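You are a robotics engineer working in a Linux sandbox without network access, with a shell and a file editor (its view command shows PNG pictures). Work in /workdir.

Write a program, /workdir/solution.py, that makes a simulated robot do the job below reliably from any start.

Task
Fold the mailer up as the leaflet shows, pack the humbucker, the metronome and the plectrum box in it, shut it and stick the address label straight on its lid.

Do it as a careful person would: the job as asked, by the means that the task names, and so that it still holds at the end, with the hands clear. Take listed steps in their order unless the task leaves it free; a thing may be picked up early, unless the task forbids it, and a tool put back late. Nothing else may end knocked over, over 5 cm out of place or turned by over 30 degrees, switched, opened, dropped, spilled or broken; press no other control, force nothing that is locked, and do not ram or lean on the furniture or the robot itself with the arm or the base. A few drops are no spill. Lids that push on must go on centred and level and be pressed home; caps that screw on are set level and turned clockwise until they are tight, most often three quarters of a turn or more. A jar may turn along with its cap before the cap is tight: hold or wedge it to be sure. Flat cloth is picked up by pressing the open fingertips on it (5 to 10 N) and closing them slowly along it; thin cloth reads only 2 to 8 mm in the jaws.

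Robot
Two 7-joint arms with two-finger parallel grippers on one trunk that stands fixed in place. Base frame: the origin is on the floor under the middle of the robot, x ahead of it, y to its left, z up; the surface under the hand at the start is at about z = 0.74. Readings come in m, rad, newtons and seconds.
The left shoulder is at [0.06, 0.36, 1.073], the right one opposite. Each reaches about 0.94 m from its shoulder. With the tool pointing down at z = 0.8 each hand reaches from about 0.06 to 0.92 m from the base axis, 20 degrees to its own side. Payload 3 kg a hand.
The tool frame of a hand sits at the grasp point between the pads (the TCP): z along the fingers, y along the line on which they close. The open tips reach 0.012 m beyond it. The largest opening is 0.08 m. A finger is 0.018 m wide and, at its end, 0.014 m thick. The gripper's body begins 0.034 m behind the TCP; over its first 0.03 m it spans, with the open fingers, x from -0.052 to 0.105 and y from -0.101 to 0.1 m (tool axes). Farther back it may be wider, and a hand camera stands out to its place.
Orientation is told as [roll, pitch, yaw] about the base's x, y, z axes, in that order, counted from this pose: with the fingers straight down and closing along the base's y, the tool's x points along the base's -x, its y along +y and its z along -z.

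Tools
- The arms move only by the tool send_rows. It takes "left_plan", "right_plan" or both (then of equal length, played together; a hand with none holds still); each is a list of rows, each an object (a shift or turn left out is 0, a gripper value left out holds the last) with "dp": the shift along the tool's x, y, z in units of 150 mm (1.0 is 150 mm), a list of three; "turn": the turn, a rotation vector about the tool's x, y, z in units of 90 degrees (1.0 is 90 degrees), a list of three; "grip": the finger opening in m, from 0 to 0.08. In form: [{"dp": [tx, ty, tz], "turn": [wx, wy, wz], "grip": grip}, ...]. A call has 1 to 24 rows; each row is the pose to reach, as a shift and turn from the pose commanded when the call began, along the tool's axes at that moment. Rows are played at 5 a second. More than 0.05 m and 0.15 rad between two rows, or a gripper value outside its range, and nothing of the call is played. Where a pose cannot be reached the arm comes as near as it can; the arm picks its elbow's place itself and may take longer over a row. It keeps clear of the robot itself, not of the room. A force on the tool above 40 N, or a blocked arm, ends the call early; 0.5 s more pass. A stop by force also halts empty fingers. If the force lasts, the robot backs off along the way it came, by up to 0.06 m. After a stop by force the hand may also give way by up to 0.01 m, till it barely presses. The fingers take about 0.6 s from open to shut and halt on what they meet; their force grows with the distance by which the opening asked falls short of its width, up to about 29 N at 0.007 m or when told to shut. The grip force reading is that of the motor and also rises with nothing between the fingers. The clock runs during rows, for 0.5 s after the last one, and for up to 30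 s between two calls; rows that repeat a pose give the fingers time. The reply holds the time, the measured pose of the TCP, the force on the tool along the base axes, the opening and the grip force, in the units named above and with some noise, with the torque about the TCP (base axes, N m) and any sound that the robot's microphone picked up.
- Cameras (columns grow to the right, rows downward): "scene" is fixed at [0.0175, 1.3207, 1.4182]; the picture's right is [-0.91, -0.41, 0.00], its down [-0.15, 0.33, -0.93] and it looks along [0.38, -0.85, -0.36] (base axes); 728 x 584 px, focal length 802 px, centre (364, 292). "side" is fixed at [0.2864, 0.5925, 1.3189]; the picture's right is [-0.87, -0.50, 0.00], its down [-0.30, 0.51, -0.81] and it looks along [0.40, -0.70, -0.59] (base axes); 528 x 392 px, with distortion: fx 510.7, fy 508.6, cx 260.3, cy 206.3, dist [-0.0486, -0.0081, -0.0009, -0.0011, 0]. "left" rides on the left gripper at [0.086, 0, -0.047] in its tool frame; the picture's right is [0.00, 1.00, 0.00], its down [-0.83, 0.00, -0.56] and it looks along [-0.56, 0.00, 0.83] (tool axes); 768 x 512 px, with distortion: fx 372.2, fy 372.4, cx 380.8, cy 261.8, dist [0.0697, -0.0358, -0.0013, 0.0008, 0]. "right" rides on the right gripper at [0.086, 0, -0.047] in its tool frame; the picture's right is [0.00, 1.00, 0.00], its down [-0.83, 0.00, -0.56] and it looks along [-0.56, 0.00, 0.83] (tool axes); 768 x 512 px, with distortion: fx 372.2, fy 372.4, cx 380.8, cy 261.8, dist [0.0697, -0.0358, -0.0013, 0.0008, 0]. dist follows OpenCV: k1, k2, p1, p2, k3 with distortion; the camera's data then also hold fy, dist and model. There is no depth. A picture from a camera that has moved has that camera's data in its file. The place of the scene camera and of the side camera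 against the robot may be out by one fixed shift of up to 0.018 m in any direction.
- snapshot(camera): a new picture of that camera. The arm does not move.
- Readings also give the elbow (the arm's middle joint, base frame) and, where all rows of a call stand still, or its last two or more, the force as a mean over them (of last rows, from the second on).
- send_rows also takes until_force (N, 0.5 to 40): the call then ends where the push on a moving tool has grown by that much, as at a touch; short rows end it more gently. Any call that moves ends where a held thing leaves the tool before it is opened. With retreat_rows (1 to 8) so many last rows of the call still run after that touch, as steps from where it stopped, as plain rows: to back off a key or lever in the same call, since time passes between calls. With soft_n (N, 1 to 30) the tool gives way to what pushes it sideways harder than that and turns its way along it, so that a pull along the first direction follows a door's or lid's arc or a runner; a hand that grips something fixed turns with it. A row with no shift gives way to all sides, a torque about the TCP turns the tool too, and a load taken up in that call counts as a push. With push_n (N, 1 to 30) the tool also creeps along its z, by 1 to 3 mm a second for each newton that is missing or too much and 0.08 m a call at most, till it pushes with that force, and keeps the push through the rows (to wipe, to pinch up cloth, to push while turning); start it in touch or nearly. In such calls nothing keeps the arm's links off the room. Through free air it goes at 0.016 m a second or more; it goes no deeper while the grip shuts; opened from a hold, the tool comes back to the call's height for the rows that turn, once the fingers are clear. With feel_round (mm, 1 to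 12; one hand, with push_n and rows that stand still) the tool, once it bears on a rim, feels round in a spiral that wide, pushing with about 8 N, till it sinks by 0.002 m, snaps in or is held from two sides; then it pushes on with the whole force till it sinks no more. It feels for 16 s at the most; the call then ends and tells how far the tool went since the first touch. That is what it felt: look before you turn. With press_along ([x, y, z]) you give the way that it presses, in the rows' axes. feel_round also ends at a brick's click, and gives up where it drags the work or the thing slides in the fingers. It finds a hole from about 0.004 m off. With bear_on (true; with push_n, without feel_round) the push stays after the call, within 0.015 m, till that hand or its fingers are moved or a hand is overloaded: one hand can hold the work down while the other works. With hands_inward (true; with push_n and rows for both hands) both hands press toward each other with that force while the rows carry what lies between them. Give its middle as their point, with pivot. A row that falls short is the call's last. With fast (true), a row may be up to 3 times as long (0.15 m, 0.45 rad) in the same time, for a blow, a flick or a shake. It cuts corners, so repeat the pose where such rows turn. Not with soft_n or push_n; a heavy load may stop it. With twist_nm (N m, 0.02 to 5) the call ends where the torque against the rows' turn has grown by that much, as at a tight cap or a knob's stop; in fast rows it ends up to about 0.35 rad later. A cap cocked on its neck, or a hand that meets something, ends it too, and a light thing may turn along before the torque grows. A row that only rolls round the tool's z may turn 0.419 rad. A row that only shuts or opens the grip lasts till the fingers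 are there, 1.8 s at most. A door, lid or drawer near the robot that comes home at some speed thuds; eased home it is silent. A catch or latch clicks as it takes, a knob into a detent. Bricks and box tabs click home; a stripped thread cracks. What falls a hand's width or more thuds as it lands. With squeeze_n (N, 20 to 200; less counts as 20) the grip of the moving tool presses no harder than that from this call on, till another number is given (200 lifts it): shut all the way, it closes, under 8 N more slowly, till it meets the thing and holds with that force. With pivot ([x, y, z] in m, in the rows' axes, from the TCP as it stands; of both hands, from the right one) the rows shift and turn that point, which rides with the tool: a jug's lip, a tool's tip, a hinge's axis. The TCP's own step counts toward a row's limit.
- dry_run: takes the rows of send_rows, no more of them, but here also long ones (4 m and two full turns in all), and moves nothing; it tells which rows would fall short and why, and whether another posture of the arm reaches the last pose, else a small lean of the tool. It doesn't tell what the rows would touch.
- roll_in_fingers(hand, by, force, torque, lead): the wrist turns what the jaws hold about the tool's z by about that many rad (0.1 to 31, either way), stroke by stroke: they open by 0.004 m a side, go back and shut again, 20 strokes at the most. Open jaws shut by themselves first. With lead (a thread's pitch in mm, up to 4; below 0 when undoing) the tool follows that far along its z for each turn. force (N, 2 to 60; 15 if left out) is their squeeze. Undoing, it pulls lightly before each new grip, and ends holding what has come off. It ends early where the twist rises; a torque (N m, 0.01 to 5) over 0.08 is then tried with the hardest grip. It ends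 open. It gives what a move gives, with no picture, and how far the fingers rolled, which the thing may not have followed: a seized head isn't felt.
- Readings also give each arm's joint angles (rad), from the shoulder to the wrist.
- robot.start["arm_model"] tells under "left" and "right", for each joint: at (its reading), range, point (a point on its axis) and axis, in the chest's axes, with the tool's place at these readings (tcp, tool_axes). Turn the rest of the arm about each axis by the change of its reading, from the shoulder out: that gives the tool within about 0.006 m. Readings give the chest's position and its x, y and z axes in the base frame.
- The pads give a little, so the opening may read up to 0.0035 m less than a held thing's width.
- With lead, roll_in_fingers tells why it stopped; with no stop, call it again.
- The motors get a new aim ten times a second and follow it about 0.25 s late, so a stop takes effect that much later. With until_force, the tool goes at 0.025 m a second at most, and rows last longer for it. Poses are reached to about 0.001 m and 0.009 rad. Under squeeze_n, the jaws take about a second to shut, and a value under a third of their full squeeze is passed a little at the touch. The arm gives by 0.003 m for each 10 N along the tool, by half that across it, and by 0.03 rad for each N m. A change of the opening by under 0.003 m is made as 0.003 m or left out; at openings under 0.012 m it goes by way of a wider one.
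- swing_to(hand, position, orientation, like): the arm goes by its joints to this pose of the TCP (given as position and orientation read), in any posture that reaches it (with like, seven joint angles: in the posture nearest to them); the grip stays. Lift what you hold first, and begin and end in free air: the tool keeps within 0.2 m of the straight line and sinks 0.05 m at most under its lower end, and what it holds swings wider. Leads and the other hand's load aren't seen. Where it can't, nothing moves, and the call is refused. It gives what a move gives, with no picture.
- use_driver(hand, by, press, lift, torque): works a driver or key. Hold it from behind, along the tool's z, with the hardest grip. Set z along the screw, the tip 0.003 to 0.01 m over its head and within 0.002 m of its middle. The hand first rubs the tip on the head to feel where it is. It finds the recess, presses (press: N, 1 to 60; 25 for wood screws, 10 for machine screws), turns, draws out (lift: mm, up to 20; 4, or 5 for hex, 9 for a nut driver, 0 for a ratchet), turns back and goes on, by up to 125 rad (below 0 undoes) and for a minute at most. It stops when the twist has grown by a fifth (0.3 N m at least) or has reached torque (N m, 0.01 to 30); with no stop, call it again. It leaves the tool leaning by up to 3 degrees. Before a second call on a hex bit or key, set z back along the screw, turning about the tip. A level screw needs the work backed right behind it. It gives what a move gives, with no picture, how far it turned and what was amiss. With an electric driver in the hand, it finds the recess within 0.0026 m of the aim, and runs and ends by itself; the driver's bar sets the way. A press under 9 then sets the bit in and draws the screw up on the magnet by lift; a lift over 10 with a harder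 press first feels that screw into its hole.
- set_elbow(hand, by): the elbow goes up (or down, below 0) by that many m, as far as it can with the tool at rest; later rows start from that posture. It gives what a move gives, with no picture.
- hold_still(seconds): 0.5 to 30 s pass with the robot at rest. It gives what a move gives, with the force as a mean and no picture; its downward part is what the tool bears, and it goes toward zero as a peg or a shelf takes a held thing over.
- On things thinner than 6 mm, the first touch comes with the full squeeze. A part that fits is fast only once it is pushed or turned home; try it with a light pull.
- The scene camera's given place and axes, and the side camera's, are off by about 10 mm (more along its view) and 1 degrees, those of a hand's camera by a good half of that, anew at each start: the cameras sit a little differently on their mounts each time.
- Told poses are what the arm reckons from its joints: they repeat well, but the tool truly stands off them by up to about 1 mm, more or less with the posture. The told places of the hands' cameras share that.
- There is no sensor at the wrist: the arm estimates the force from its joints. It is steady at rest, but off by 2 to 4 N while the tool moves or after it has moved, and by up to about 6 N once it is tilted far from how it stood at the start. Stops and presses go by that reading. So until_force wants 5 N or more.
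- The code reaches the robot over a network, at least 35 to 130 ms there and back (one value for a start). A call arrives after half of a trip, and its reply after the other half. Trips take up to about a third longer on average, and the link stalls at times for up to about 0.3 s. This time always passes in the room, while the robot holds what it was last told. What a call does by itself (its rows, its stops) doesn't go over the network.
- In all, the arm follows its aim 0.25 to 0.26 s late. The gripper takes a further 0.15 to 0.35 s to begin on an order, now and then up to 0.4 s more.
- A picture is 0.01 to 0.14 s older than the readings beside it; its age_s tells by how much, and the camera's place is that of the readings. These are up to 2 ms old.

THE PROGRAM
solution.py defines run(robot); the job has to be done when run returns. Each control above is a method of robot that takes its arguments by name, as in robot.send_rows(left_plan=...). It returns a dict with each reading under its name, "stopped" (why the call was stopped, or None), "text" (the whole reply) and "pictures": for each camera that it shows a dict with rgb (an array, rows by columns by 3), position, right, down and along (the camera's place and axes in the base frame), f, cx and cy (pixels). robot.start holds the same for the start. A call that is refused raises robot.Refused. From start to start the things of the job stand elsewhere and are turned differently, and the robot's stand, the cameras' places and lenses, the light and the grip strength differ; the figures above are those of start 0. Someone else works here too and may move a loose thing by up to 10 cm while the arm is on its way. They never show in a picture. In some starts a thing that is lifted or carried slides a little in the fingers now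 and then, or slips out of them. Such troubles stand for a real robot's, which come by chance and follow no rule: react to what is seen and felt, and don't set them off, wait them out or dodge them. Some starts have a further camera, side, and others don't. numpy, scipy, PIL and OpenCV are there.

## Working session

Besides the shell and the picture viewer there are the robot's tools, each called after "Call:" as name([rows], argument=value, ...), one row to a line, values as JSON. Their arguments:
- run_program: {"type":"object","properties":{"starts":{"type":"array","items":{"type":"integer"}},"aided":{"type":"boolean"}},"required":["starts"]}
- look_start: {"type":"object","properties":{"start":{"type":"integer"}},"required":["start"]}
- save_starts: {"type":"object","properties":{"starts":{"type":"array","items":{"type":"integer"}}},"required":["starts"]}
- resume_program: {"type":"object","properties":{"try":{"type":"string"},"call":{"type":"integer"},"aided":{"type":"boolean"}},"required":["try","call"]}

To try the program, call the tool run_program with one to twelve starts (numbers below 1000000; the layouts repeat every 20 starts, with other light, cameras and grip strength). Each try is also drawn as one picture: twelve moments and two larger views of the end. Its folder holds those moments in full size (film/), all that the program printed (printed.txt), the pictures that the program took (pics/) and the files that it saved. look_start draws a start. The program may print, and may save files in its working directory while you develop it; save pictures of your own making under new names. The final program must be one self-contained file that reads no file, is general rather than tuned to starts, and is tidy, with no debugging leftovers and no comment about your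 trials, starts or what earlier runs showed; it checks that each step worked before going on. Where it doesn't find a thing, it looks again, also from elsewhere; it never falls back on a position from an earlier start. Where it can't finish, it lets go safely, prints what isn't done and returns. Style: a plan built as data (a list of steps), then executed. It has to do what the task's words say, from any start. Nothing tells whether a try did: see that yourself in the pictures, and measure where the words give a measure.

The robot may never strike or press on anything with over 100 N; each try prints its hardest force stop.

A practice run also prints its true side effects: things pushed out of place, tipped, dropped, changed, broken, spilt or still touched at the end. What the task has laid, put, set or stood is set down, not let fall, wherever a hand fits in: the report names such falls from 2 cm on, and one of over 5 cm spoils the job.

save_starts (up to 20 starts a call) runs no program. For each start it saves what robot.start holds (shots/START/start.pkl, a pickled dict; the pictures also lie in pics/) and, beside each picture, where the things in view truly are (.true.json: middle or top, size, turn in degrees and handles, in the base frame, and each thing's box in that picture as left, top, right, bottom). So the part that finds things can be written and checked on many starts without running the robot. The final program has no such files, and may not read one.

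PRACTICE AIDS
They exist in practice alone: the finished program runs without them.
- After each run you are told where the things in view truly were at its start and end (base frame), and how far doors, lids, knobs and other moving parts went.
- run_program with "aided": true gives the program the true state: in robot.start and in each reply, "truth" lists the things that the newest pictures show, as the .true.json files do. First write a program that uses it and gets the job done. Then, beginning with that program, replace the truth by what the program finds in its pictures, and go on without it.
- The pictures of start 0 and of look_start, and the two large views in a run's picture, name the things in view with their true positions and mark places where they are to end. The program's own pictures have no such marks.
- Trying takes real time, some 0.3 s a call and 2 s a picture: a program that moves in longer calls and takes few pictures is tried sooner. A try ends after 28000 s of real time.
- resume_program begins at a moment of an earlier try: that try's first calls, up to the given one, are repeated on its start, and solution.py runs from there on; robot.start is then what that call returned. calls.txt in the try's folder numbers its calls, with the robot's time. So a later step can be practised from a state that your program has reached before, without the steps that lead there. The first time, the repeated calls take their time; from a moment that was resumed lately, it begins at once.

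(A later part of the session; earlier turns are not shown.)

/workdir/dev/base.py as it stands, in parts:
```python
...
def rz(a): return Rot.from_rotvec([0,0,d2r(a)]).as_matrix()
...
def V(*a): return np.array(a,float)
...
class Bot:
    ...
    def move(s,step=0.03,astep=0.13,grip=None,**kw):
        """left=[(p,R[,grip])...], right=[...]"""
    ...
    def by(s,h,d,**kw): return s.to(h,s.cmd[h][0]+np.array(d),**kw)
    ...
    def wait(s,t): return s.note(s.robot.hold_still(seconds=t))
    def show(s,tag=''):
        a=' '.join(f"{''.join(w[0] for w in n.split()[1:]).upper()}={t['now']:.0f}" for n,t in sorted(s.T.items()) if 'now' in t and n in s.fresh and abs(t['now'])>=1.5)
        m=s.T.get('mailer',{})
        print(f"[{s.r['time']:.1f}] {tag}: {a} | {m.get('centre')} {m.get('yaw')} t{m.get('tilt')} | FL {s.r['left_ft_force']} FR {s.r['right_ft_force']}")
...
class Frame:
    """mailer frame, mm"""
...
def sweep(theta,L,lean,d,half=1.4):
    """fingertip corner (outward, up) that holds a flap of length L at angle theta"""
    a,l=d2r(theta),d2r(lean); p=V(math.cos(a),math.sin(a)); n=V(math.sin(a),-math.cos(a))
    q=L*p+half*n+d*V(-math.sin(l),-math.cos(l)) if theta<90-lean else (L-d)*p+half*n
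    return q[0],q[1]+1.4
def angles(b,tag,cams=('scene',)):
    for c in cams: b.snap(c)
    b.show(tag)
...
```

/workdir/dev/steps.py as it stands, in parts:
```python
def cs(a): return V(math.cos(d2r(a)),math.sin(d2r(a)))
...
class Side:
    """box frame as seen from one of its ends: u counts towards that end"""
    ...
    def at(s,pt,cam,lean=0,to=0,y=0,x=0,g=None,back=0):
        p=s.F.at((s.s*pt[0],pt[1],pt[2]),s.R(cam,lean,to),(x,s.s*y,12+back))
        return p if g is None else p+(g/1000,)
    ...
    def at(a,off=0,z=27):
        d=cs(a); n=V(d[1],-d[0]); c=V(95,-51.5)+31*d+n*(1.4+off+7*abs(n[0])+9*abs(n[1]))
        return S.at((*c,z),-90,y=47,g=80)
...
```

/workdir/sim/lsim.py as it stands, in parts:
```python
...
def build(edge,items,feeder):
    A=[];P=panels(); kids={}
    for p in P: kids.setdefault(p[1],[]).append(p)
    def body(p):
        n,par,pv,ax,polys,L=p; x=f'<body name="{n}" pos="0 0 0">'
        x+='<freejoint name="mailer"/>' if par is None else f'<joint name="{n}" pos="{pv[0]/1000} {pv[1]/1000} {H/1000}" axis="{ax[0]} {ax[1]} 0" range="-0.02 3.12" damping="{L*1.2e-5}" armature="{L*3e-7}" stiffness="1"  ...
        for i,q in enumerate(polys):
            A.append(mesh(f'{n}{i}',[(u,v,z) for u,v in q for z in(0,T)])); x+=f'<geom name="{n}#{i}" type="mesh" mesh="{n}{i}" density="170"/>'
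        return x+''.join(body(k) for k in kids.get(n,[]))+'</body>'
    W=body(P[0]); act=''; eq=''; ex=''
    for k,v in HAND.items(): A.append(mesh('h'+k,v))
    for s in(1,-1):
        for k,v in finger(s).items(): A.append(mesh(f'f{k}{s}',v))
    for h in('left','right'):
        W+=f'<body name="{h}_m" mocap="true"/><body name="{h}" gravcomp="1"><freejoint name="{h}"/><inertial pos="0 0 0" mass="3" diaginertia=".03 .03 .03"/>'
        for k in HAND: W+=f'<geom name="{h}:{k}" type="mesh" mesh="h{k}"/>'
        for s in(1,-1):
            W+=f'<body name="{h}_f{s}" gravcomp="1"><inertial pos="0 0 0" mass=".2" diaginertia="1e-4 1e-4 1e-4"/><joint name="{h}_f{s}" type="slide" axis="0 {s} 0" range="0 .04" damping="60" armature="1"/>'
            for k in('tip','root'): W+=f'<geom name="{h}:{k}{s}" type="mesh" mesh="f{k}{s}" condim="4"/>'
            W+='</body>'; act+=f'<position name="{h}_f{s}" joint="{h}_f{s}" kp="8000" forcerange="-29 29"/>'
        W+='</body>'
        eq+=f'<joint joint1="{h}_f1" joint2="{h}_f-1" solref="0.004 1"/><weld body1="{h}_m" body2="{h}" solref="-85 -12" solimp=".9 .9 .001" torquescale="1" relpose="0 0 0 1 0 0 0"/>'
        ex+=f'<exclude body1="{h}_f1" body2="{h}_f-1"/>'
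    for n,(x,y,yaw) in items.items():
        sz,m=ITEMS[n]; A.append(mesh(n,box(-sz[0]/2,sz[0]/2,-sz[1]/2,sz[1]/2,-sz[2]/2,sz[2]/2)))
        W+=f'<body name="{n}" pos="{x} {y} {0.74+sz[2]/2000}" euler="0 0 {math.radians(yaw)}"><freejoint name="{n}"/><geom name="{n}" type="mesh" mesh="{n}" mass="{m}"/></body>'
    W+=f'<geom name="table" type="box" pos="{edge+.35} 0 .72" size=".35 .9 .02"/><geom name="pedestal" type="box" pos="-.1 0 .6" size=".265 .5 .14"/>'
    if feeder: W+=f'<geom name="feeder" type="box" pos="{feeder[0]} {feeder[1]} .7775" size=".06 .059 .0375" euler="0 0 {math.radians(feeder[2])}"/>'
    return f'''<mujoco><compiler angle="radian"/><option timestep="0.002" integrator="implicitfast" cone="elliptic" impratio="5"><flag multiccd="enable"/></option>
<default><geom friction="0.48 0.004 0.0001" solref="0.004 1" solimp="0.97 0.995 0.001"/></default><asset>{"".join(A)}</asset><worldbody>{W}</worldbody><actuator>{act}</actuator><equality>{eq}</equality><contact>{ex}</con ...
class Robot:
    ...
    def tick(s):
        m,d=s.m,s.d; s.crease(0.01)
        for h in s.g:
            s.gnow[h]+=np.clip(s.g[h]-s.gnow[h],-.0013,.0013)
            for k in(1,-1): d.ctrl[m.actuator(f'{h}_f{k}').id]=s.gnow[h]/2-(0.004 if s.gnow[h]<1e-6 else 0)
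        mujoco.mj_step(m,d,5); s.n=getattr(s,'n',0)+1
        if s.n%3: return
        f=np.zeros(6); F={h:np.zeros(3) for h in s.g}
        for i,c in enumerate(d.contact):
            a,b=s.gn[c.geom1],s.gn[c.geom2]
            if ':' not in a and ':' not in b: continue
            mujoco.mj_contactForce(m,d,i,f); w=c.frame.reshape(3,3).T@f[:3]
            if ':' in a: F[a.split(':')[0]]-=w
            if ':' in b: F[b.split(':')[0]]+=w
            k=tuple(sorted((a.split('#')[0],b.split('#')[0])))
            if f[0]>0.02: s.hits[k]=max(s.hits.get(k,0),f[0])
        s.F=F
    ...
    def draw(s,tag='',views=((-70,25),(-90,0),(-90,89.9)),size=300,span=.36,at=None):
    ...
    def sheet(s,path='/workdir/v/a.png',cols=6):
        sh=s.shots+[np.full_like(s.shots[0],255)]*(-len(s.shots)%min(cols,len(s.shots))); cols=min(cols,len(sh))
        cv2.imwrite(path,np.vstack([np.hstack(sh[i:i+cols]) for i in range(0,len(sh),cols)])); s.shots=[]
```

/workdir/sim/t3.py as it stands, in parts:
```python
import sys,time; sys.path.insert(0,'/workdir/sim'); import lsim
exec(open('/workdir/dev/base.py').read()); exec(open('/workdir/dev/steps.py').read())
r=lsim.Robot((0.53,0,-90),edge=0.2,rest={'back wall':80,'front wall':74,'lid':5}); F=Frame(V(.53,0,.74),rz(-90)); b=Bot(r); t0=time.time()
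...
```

```bash
cd /workdir && sed -i 's/timestep="0.002"/timestep="0.001"/; s/mujoco.mj_step(m,d,5)/mujoco.mj_step(m,d,10)/; s/impratio="5"/impratio="20"/' sim/lsim.py && python3 - <<'E'
s=open('/workdir/sim/lsim.py').read()
s=s.replace("""        for i,q in enumerate(polys):
            A.append""","""        c=np.mean([np.mean(q,0) for q in polys],0) if par else (0,0)
        area=sum(abs(cv2.contourArea(np.array(q,np.float32))) for q in polys); x+=f'<inertial pos="{c[0]/1000} {c[1]/1000} {H/1000}" mass="{area*4.8e-7}" diaginertia="{"2e-4 2e-4 3e-4" if par is None else "1e-5 1e-5 1.5e-5"}"/>'
        for i,q in enumerate(polys):
            A.append""")
open('/workdir/sim/lsim.py','w').write(s)
s=open('/workdir/dev/steps.py').read()
s+='''
def bear(b,hand,at,deep=10,high=70):
    """at(z) is the pose that is z above touch"""
    b.move(**{hand:[at(high),at(4)]}); b.move(**{hand:[at(-deep)]},step=0.003)
def base_hold(S): return lambda z: S.at((-52,-4,2.8+z),-90,22,90,x=-9,g=78)
def flap_hold(S): return lambda z: S.at((-183,0,2.8+z),180,10,180,x=9,g=68)
def wall_pose(S,a,lean=32,d=13,extra=0):
    o,z=sweep(a,53,lean,d); p=S.at((30,-51.5-o-extra,z),93,lean,-90,x=9,y=-47,g=80); return p
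def raise_front(b,S,top=82):
    bear(b,S.other,base_hold(S)); b.show('held')
    low=wall_pose(S,-4,extra=14)
    b.move(**{S.hand:[(low[0]+V(0,0,0.12),)+low[1:],low]})
    b.move(**{S.hand:[wall_pose(S,a) for a in np.linspace(-4,top,12)]}); b.show('fw top')
    b.move(**{S.hand:[wall_pose(S,a) for a in np.linspace(top,25,5)[1:]]+[wall_pose(S,25,extra=15)]})
    b.by(S.hand,S.F.M@V(S.s*0.05,0,0.12)); b.show('fw')
def lid_pose(S,a,u=64,r=170):
    c=V(51.5,1.4)+r*cs(a)+13*cs(a-90); return S.at((u,*c),-80,55,10,y=-40,g=80)
def lever_pose(S,a,up=0):
    c=53*cs(a); return S.at((-50,-51.5-c[0],2.8+c[1]+up),-90,g=30)
def raise_back(b,S,top=64,draw=None):
    b.move(**{S.other:[base_hold(S)(70)]})
    b.move(**{S.other:[lever_pose(S,36,50),lever_pose(S,36,3)],S.hand:[S.at((120,60,170),-80,55,10,y=-40,g=80),S.at((108,218,130),-80,55,10,y=-40,g=80)]})
    b.move(**{S.other:[lever_pose(S,a) for a in np.linspace(34,10,5)]}); angles(b,'lever'); print(b.T['mailer tuck flap']['centre'] if 'mailer tuck flap' in b.T else '')
    b.move(**{S.hand:[S.at((108,218,34),-80,55,10,y=-40,g=80),S.at((62,218,34),-80,55,10,y=-40,g=80),lid_pose(S,19)]}); draw and draw('under')
    b.move(**{S.other:[lever_pose(S,a) for a in(18,26,34)]+[lever_pose(S,36,50)]}); b.show('propped')
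    bear(b,S.other,base_hold(S)); b.show('held')
    b.move(**{S.hand:[lid_pose(S,a) for a in np.linspace(19,top+8,7)[1:]]}); angles(b,'bw top'); draw and draw('bw')
    b.move(**{S.hand:[lid_pose(S,a) for a in(50,35,22)]+[lid_pose(S,22,130),S.at((130,60,170),-80,55,10,y=-40,g=80)]}); b.show('bw')
def crease_front(b,S,dwell=12,draw=None):
    low=wall_pose(S,28,extra=10)
    b.move(**{S.hand:[(low[0]+S.F.M@V(S.s*0.06,0,0.12),)+low[1:],low]})
    b.move(**{S.hand:[wall_pose(S,a) for a in np.linspace(28,140,12)]}); b.wait(dwell); b.show('fw top'); draw and draw('fw2')
    b.move(**{S.hand:[wall_pose(S,a) for a in np.linspace(140,68,6)[1:]]})
    b.by(S.hand,S.F.M@V(S.s*0.05,-0.02,0.10)); b.show('fw')
def crease_back(b,S,dwell=25,draw=None):
    b.move(**{S.other:[base_hold(S)(70)]})
    bear(b,S.other,flap_hold(S),9); b.show('held')
    b.move(**{S.hand:[S.at((130,60,170),-80,55,10,y=-40,g=80),lid_pose(S,22,130),lid_pose(S,22)]})
    b.move(**{S.hand:[lid_pose(S,a) for a in np.linspace(22,149,16)[1:]]}); b.wait(dwell); angles(b,'bw top'); draw and draw('bw2')
    b.move(**{S.hand:[lid_pose(S,a) for a in np.linspace(149,74,9)[1:]]+[lid_pose(S,74,130)]}); angles(b,'bw')
    b.move(**{S.other:[flap_hold(S)(90)]}); angles(b,'free')
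'''
open('/workdir/dev/steps.py','w').write(s)
E
cat > sim/t4.py <<'E'
import sys,time; sys.path.insert(0,'/workdir/sim'); import lsim
exec(open('/workdir/dev/base.py').read()); exec(open('/workdir/dev/steps.py').read())
r=lsim.Robot((0.34,0.02,-90),edge=0.26,feeder=(0.476,-0.273,-91)); F=Frame(V(.34,0.02,.74),rz(-90)); b=Bot(r); t0=time.time()
S=Side(F,1)
raise_front(b,S); raise_back(b,S,draw=r.draw); crease_front(b,S,draw=r.draw); crease_back(b,S,draw=r.draw)
print(time.time()-t0); r.sheet(cols=7)
E
python3 sim/t4.py
```

```text
[5.0] held:  | [0.34, 0.02, 0.7414] -90.0 t0 | FL [-0.5, -0.1, 28.4] FR [0.0, 0.0, 0.0]
[13.7] fw top: FW=78 RFE=12 | [0.3406, 0.02, 0.7414] -89.7 t0 | FL [0.4, -0.5, 30.1] FR [-5.8, -1.4, -2.6]
[16.2] fw: FW=37 RFE=3 | [0.3407, 0.02, 0.7414] -89.6 t0 | FL [0.3, -0.3, 28.3] FR [0.0, 0.0, 0.0]
[24.9] lever: FW=30 RFE=3 | [0.3369, 0.0199, 0.7599] -89.7 t21 | FL [-0.4, 0.0, 0.9] FR [0.0, 0.0, 0.0]
[np.float64(0.5582), np.float64(0.0213), np.float64(0.8398)]
[27.8] propped: FW=37 RFE=3 | [0.3396, 0.02, 0.7516] -89.7 t11 | FL [0.0, 0.0, 0.0] FR [0.0, -0.0, -0.2]
[30.5] held: BW=13 FW=37 L=8 RFE=3 | [0.3408, 0.0199, 0.7414] -89.7 t0 | FL [0.2, -0.3, 29.7] FR [0.0, 0.0, -1.3]
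[31.9] bw top: BW=63 FW=37 L=12 RFE=3 | [0.3408, 0.0199, 0.7414] -89.7 t0 | FL [0.5, 0.2, 25.9] FR [1.2, -0.0, -1.0]
[35.6] bw: BW=27 FW=37 L=3 RFE=3 | [0.3408, 0.0199, 0.7414] -89.7 t0 | FL [0.2, -0.2, 28.3] FR [0.0, 0.0, 0.0]
[45.2] fw top: BW=27 FW=133 L=3 | [0.3421, 0.02, 0.7414] -89.0 t0 | FL [1.5, 1.2, 27.2] FR [-3.6, -0.2, 5.7]
[47.5] fw: BW=27 FW=74 L=3 RFE=3 | [0.3421, 0.02, 0.7414] -89.0 t0 | FL [1.4, -0.4, 28.2] FR [0.0, 0.0, 0.0]
[53.0] held: BW=27 FW=74 L=3 RFE=3 | [0.3421, 0.02, 0.7414] -89.0 t0 | FL [0.1, -0.7, 24.4] FR [0.0, 0.0, 0.0]
   !! t=59.8 {('feeder', 'right:body'): np.float64(92.4)}
   >> ['right force passed its limit [-42.6786  63.2322  68.4249]']
    left [0.34, 0.1962, 0.7557] [ -0.1  -8.5 -90. ] cmd err [ 0.  -0.   8.5] w 0.068 q [0, 0, 0, 0, 0, 0, 0]
    right [0.542, -0.0936, 0.842] [47.4  4.5  1.5] cmd err [ -9.7 -62.5   9.3] w 0.08 q [0, 0, 0, 0, 0, 0, 0]
[59.8] abort: BW=27 FW=74 L=3 RFE=3 | [0.3421, 0.02, 0.7415] -89.0 t0 | FL [0.1, -0.1, 24.4] FR [0.0, 0.0, 0.0]
```

```bash
cd /workdir; ls; ls dev sim runs; cat dev/base.py
```

```text
dev
dump.py
last.sh
pics
runs
shots
sim
solution.py
start0
v
dev:
base.py
camutil.py
e1.py
e10.py
e11.py
e12.py
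e13.py
e2.py
e3.py
e4.py
e5.py
e6.py
e7.py
e8.py
e9.py
geomfit.py
mont.py
r1.py
steps.py

runs:
002_start1
003_start1
004_start1
005_start1
006_start1
007_start1
008_start1
009_start1
010_start1
011_start1
012_start8
013_start1
014_start1
015_start1
016_start1
017_start1
018_start1
019_start1

sim:
lsim.py
t0.py
t1.py
t2.py
t3.py
t4.py
import math, os, pickle, time
import numpy as np, cv2
from scipy.spatial.transform import Rotation as Rot, Slerp

DOWN = np.diag([-1.0, 1.0, -1.0])
d2r = math.radians
def rx(a): return Rot.from_rotvec([d2r(a),0,0]).as_matrix()
def ry(a): return Rot.from_rotvec([0,d2r(a),0]).as_matrix()
def rz(a): return Rot.from_rotvec([0,0,d2r(a)]).as_matrix()
def rpy2R(o): return Rot.from_euler('xyz', o).as_matrix() @ DOWN
def R2rpy(R): return Rot.from_matrix(R @ DOWN).as_euler('xyz')
def rotvec(R): return Rot.from_matrix(R).as_rotvec()
def V(*a): return np.array(a,float)
np.set_printoptions(precision=4,suppress=True,linewidth=200)
HANDS=('left','right')

class Bot:
    def __init__(s,robot):
        s.robot=robot; s.r=robot.start; s.cmd={}; s.T={}
        s.note(robot.start)
        for h in HANDS: s.sync(h)
    def note(s,r):
        if 'left_position' in r: s.r=r
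        s.fresh=set()
        for t in r.get('truth',[]) or []:
            s.T[t['name']]=t; s.fresh.add(t['name'])
        return r
    def pose(s,h): return np.array(s.r[h+'_position']), rpy2R(s.r[h+'_orientation'])
    def force(s,h): return np.array(s.r[h+'_ft_force'])
    def sync(s,h): s.cmd[h]=s.pose(h)
    def swing(s,h,p,R,like=None):
        kw={} if like is None else {'like':[float(x) for x in like]}
        s.note(s.robot.swing_to(hand=h,position=[float(x) for x in p],orientation=[float(x) for x in R2rpy(R)],**kw))
        s.wait(0.5); s.sync(h)
    def fine(s,h,p,R=None,**kw):
        s.to(h,p,R,**kw); p,R=s.cmd[h]; s.sync(h); return s.to(h,p,R)
    def move(s,step=0.03,astep=0.13,grip=None,**kw):
        """left=[(p,R[,grip])...], right=[...]"""
        paths={h:kw.pop(h) for h in HANDS if h in kw}
        n=max(len(p) for p in paths.values())
        rows={h:[] for h in paths}
        cur={h:s.cmd[h] for h in paths}
        for i in range(n):
            tg={h:paths[h][min(i,len(paths[h])-1)] for h in paths}
            k=1
            for h in paths:
                k=max(k,math.ceil(np.linalg.norm(tg[h][0]-cur[h][0])/step-1e-6),math.ceil(np.linalg.norm(rotvec(cur[h][1].T@tg[h][1]))/astep-1e-6))
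            for h in paths:
                w=rotvec(cur[h][1].T@tg[h][1])
                for j in range(1,k+1):
                    rows[h].append((cur[h][0]+(tg[h][0]-cur[h][0])*j/k,cur[h][1]@Rot.from_rotvec(w*j/k).as_matrix(),tg[h][2] if len(tg[h])>2 else None))
                cur[h]=tg[h][:2]
        N=len(next(iter(rows.values())))
        for a in range(0,N,24):
            plans={}
            for h in rows:
                p0,R0=s.cmd[h]; pl=[]
                for p,R,g in rows[h][a:a+24]:
                    d={'dp':[float(x) for x in R0.T@(p-p0)/0.15],'turn':[float(x) for x in rotvec(R0.T@R)/(math.pi/2)]}
                    if g is not None: d['grip']=float(g)
                    pl.append(d)
                plans[h+'_plan']=pl
            r=s.note(s.robot.send_rows(**plans,**kw))
            extra=[l for l in r['text'].split('\n') if l and not l.startswith(('left_','right_','chest','time','left joints allow','right joints allow','truth','stops so far')) and 'as much as was asked' not in l]
            if extra: print('   >>',extra)
            for h in rows: s.cmd[h]=rows[h][a:a+24][-1][:2]
            if 'out of reach' in r['text'] or (r['stopped'] and 'until_force' not in kw and 'twist_nm' not in kw):
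                for h in HANDS: s.where(h)
                s.snap('scene'); s.show('abort'); pad(); raise SystemExit
            if r['stopped'] or 'push_n' in kw or 'soft_n' in kw:
                for h in rows: s.sync(h)
                if r['stopped']: return r
        return r
    def to(s,h,p=None,R=None,g=None,**kw):
        p=s.cmd[h][0] if p is None else np.array(p,float); R=s.cmd[h][1] if R is None else R
        return s.move(**{h:[(p,R) if g is None else (p,R,g)]},**kw)
    def by(s,h,d,**kw): return s.to(h,s.cmd[h][0]+np.array(d),**kw)
    def lift(s,h,dz=0.03):
        s.by(h,[0,0,dz]); s.wait(0.5); s.sync(h)
    def grip(s,h,g,**kw): return s.to(h,g=g,**kw)
    def snap(s,c):
        r=s.note(s.robot.snapshot(camera=c)); return r['pictures'][c]
    def wait(s,t): return s.note(s.robot.hold_still(seconds=t))
    def show(s,tag=''):
        a=' '.join(f"{''.join(w[0] for w in n.split()[1:]).upper()}={t['now']:.0f}" for n,t in sorted(s.T.items()) if 'now' in t and n in s.fresh and abs(t['now'])>=1.5)
        m=s.T.get('mailer',{})
        print(f"[{s.r['time']:.1f}] {tag}: {a} | {m.get('centre')} {m.get('yaw')} t{m.get('tilt')} | FL {s.r['left_ft_force']} FR {s.r['right_ft_force']}")
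    def where(s,h):
        print('   ',h,s.r[h+'_position'],np.round(np.degrees(s.r[h+'_orientation']),1),'cmd err',np.round((s.pose(h)[0]-s.cmd[h][0])*1000,1),'w',s.r[h+'_gripper_width'],'q',s.r[h+'_joint angles'])

def truth_frame(b):
    """mailer frame from the truth list"""
    m=b.T['mailer']; O=np.array(m['centre']); yaw=m['yaw']
    best=[]
    for n,(u,v) in {'mailer left inner wall':(-158,0),'mailer right inner wall':(158,0),'mailer left wall top':(-151.1,0),'mailer right wall top':(151.1,0),'mailer left outer wall':(-98.3,0),'mailer right outer wall':(98.3,0)}.items():
        if n in b.fresh:
            d=np.array(b.T[n]['pivot'])-O
            if np.hypot(*d[:2])>0.08:
                a=math.degrees(math.atan2(d[1],d[0]))+(180 if u<0 else 0)
                best.append((a-yaw+180)%360-180)
    if best: yaw+=float(np.clip(np.mean(best),-0.5,0.5))
    O[2]=0.74
    return O,rz(yaw)
def pad():
    if 'lsim' not in globals(): print('\n'*2+' '*3000)

class Frame:
    """mailer frame, mm"""
    def __init__(s,O,M): s.O=np.array(O,float); s.M=M
    def W(s,u,v,z): return s.O+s.M@V(u,v,z)/1000
    def loc(s,p): return s.M.T@(np.array(p)-s.O)*1000
    def R(s,cam,lean=0,to=0):
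        """camera side towards angle cam (deg from +u), hand's top leaning by lean towards angle to"""
        ax=rz(to+90)@V(1,0,0)
        return s.M@Rot.from_rotvec(ax*d2r(lean)).as_matrix()@rz(cam+180)@DOWN
    def at(s,pt,R,off=(0,0,12)):
        """tcp pose that puts the tool point off (mm) at pt"""
        return (s.W(*pt)-R@V(*off)/1000,R)
def press(b,h,F,pt,R,g,n=25):
    b.to(h,*F.at((pt[0],pt[1],90),R),g=g)
    b.fine(h,*F.at((pt[0],pt[1],pt[2]+6),R))
    b.to(h,*F.at((pt[0],pt[1],pt[2]-6),R),until_force=6,step=0.001)
    b.to(h,push_n=n,bear_on=True); b.wait(1)
def ang(b,*names):
    return ' '.join(f"{n}={b.T['mailer '+n]['now']:.0f}" for n in names if 'mailer '+n in b.fresh)
def rep(b,F,h,off,tag):
    p,Rm=b.pose(h); print('    pt',F.loc(p+Rm@V(*off)/1000).round(1),'w',b.r[h+'_gripper_width'],end=' '); b.show(tag)
def ysign(F,R,d):
    """sign of tool y that points along d (mailer frame)"""
    return float(np.sign((F.M.T@R)[:,1]@V(*d)))
def touch(b,h,F,pt,R,off,g=None):
    b.to(h,*F.at((pt[0],pt[1],70),R,off),g=g)
    b.fine(h,*F.at((pt[0],pt[1],6),R,off))
    b.to(h,*F.at((pt[0],pt[1],-5),R,off),until_force=6,step=0.001)
    p,Rm=b.pose(h); z=F.loc(p+Rm@V(*off)/1000)[2]; print('   touch z',round(z,2),b.force(h))
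    b.fine(h,*F.at((pt[0],pt[1],z+3),R,off))
    return z
def hold(b,h,F,pt,R,g,deep=7,off=(0,0,12)):
    """position-controlled press; pt z is the surface under the tool point"""
    b.to(h,*F.at((pt[0],pt[1],pt[2]+70),R,off),g=g)
    b.to(h,*F.at((pt[0],pt[1],pt[2]+4),R,off))
    b.to(h,*F.at((pt[0],pt[1],pt[2]-deep),R,off),step=0.002)
def sweep(theta,L,lean,d,half=1.4):
    """fingertip corner (outward, up) that holds a flap of length L at angle theta"""
    a,l=d2r(theta),d2r(lean); p=V(math.cos(a),math.sin(a)); n=V(math.sin(a),-math.cos(a))
    q=L*p+half*n+d*V(-math.sin(l),-math.cos(l)) if theta<90-lean else (L-d)*p+half*n
    return q[0],q[1]+1.4
def angles(b,tag,cams=('scene',)):
    for c in cams: b.snap(c)
    b.show(tag)
def dry(b,**paths):
    plans={}
    for h,pl in paths.items():
        p0,R0=b.cmd[h]
        plans[h+'_plan']=[{'dp':[float(x) for x in R0.T@(p-p0)/0.15],'turn':[float(x) for x in rotvec(R0.T@R)/(math.pi/2)]} for p,R in pl]
    try: r=b.robot.dry_run(**plans)
    except b.robot.Refused as e: return 'REFUSED '+str(e)
    return r['text']
def run(robot):
    try: run_(robot)
    except SystemExit: pass
    pad()
```

```bash
cd /workdir; cat dev/steps.py; cat sim/t4.py
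```

```text
def cs(a): return V(math.cos(d2r(a)),math.sin(d2r(a)))
def blend(table,x):
    t=np.array(table,float); return [np.interp(x,t[:,0],c) for c in t[:,1:].T]
class Side:
    """box frame as seen from one of its ends: u counts towards that end"""
    def __init__(s,F,sign): s.F=F; s.s=sign; s.hand='right' if sign>0 else 'left'; s.other='left' if sign>0 else 'right'
    def R(s,cam,lean=0,to=0): return s.F.R(cam,lean,to) if s.s>0 else s.F.R(180-cam,lean,180-to)
    def at(s,pt,cam,lean=0,to=0,y=0,x=0,g=None,back=0):
        p=s.F.at((s.s*pt[0],pt[1],pt[2]),s.R(cam,lean,to),(x,s.s*y,12+back))
        return p if g is None else p+(g/1000,)
def swivel(pose,c,w):
    Q=Rot.from_rotvec(w).as_matrix(); return (c+Q@(pose[0]-c),Q@pose[1])+tuple(pose[2:])
def pinch_pose(S,wall=90,g=None,back=0,h=27):
    p=S.at((-68,-51.5,1.4+h),180,15,180,g=g,back=back)
    return swivel(p,S.F.W(0,-51.5,1.4),S.F.M[:,0]*d2r(90-wall))
def front_ear(b,S,top=165,dwell=3):
    def at(a,off=0,z=27):
        d=cs(a); n=V(d[1],-d[0]); c=V(95,-51.5)+31*d+n*(1.4+off+7*abs(n[0])+9*abs(n[1]))
        return S.at((*c,z),-90,y=47,g=80)
    b.move(**{S.hand:[at(0,8,80),at(0,8)]+[at(a) for a in np.linspace(0,top,10)]})
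    b.wait(dwell); b.show('front ear top')
    b.move(**{S.hand:[at(a) for a in np.linspace(top,80,4)[1:]]+[at(80,6,90)]}); b.show('front ear')
BACK_EAR=[(0,-30,36,-38,42,27,13),(30,-50,32,-50,40,28,13),(60,-75,26,-72,38,28,13),(100,-90,26,-95,36,28,13),(165,-90,30,-120,36,28,12)]
def back_ear(b,S,wall=80,top=160,dwell=3,draw=None):
    up=V(0,*cs(wall)); inn=V(0,*cs(wall+90))
    def at(a,extra=0,back=0):
        cam,lean,to,r,h,off=blend(BACK_EAR,a); c,s=cs(a)
        return S.at(V(95,51.5,1.4)+(V(c,0,0)+inn*s)*r+up*h+(V(s,0,0)-inn*c)*(off+extra),cam,lean,to,y=47,g=80,back=back)
    b.move(**{S.hand:[at(0,5,70),at(0,5)]}); draw and draw('be0')
    for a0,a1 in((0,40),(40,100),(100,top)):
        b.move(**{S.hand:[at(a) for a in np.linspace(a0,a1,4)[1:]]}); draw and draw(f'be{a1}'); b.show(f'back ear {a1}')
    b.wait(dwell); b.show('back ear top')
    b.move(**{S.hand:[at(a) for a in np.linspace(top,80,4)[1:]]+[at(80,6,80)]}); b.show('back ear')
def roll_pose(S,a,fold,v=-20,g=None,extra=0,L=51,d=13):
    """a: outer wall, fold: the two upper creases together"""
    lean=float(np.interp(a,[20,70],[25,0])); t=a+fold
    top=V(98.3,1.4)+52.8*cs(a)+6.9*cs(a+fold/2); p=cs(t); n=V(p[1],-p[0]); ax=cs(90-lean); out=cs(-lean)
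    if t<90-lean: c=top+L*p+1.4*n-d*ax+7*out
    else: c=top+(L-d)*p+1.4*n+7*out*float(np.clip(n@out*4,-1,1))
    c=c+extra*n
    if g is None: g=0 if fold<1 else max(0,min(56,fold*2,99.7-(c[0]+7)+np.interp(fold,[100,150],[14,0])))
    return S.at((c[0],v,c[1]),-90,lean,0,y=g/2+7,g=g)
def roll(b,S,draw=None):
    F=S.F; held=pinch_pose(S); pivot=F.W(-S.s*98.3,0,0)
    tipped=swivel(held,pivot,-S.s*F.M[:,1]*d2r(5.5))
    start=roll_pose(S,15,0); away=(start[0]+F.M@V(S.s*0.016,0,-0.004),)+start[1:]
    b.move(**{S.other:[tipped],S.hand:[(away[0]+V(0,0,0.08),)+away[1:]]}); b.show('tipped')
    b.move(**{S.hand:[away]}); draw and draw('under')
    b.move(**{S.other:[tipped,tipped,held],S.hand:[roll_pose(S,a,0) for a in(15,22,30)]},step=0.008); b.show('lifted')
    b.move(**{S.hand:[roll_pose(S,a,0) for a in np.linspace(30,90,7)[1:]]}); b.show('up'); draw and draw('up')
    for f0,f1 in((0,60),(60,100),(100,140),(140,165),(165,180)):
        b.move(**{S.hand:[roll_pose(S,90,f) for f in np.linspace(f0,f1,5)[1:]]}); b.show(f'fold {f1}'); draw and draw(f'f{f1}')
    end=roll_pose(S,90,180)
    b.move(**{S.hand:[end[:2]+(0.03,)]}); b.show('open')
    b.by(S.hand,[0,0,0.08]); b.show('side done')

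def bear(b,hand,at,deep=10,high=70):
    """at(z) is the pose that is z above touch"""
    b.move(**{hand:[at(high),at(4)]}); b.move(**{hand:[at(-deep)]},step=0.003)
def base_hold(S): return lambda z: S.at((-52,-4,2.8+z),-90,22,90,x=-9,g=78)
def flap_hold(S): return lambda z: S.at((-183,0,2.8+z),180,10,180,x=9,g=68)
def wall_pose(S,a,lean=32,d=13,extra=0):
    o,z=sweep(a,53,lean,d); p=S.at((30,-51.5-o-extra,z),93,lean,-90,x=9,y=-47,g=80); return p
def raise_front(b,S,top=82):
    bear(b,S.other,base_hold(S)); b.show('held')
    low=wall_pose(S,-4,extra=14)
    b.move(**{S.hand:[(low[0]+V(0,0,0.12),)+low[1:],low]})
    b.move(**{S.hand:[wall_pose(S,a) for a in np.linspace(-4,top,12)]}); b.show('fw top')
    b.move(**{S.hand:[wall_pose(S,a) for a in np.linspace(top,25,5)[1:]]+[wall_pose(S,25,extra=15)]})
    b.by(S.hand,S.F.M@V(S.s*0.05,0,0.12)); b.show('fw')
def lid_pose(S,a,u=64,r=170):
    c=V(51.5,1.4)+r*cs(a)+13*cs(a-90); return S.at((u,*c),-80,55,10,y=-40,g=80)
def lever_pose(S,a,up=0):
    c=53*cs(a); return S.at((-50,-51.5-c[0],2.8+c[1]+up),-90,g=30)
def raise_back(b,S,top=64,draw=None):
    b.move(**{S.other:[base_hold(S)(70)]})
    b.move(**{S.other:[lever_pose(S,36,50),lever_pose(S,36,3)],S.hand:[S.at((120,60,170),-80,55,10,y=-40,g=80),S.at((108,218,130),-80,55,10,y=-40,g=80)]})
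    b.move(**{S.other:[lever_pose(S,a) for a in np.linspace(34,10,5)]}); angles(b,'lever'); print(b.T['mailer tuck flap']['centre'] if 'mailer tuck flap' in b.T else '')
    b.move(**{S.hand:[S.at((108,218,34),-80,55,10,y=-40,g=80),S.at((62,218,34),-80,55,10,y=-40,g=80),lid_pose(S,19)]}); draw and draw('under')
    b.move(**{S.other:[lever_pose(S,a) for a in(18,26,34)]+[lever_pose(S,36,50)]}); b.show('propped')
    bear(b,S.other,base_hold(S)); b.show('held')
    b.move(**{S.hand:[lid_pose(S,a) for a in np.linspace(19,top+8,7)[1:]]}); angles(b,'bw top'); draw and draw('bw')
    b.move(**{S.hand:[lid_pose(S,a) for a in(50,35,22)]+[lid_pose(S,22,130),S.at((130,60,170),-80,55,10,y=-40,g=80)]}); b.show('bw')
def crease_front(b,S,dwell=12,draw=None):
    low=wall_pose(S,28,extra=10)
    b.move(**{S.hand:[(low[0]+S.F.M@V(S.s*0.06,0,0.12),)+low[1:],low]})
    b.move(**{S.hand:[wall_pose(S,a) for a in np.linspace(28,140,12)]}); b.wait(dwell); b.show('fw top'); draw and draw('fw2')
    b.move(**{S.hand:[wall_pose(S,a) for a in np.linspace(140,68,6)[1:]]})
    b.by(S.hand,S.F.M@V(S.s*0.05,-0.02,0.10)); b.show('fw')
def crease_back(b,S,dwell=25,draw=None):
    b.move(**{S.other:[base_hold(S)(70)]})
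    bear(b,S.other,flap_hold(S),9); b.show('held')
    b.move(**{S.hand:[S.at((130,60,170),-80,55,10,y=-40,g=80),lid_pose(S,22,130),lid_pose(S,22)]})
    b.move(**{S.hand:[lid_pose(S,a) for a in np.linspace(22,149,16)[1:]]}); b.wait(dwell); angles(b,'bw top'); draw and draw('bw2')
    b.move(**{S.hand:[lid_pose(S,a) for a in np.linspace(149,74,9)[1:]]+[lid_pose(S,74,130)]}); angles(b,'bw')
    b.move(**{S.other:[flap_hold(S)(90)]}); angles(b,'free')
import sys,time; sys.path.insert(0,'/workdir/sim'); import lsim
exec(open('/workdir/dev/base.py').read()); exec(open('/workdir/dev/steps.py').read())
r=lsim.Robot((0.34,0.02,-90),edge=0.26,feeder=(0.476,-0.273,-91)); F=Frame(V(.34,0.02,.74),rz(-90)); b=Bot(r); t0=time.time()
S=Side(F,1)
raise_front(b,S); raise_back(b,S,draw=r.draw); crease_front(b,S,draw=r.draw); crease_back(b,S,draw=r.draw)
print(time.time()-t0); r.sheet(cols=7)
```

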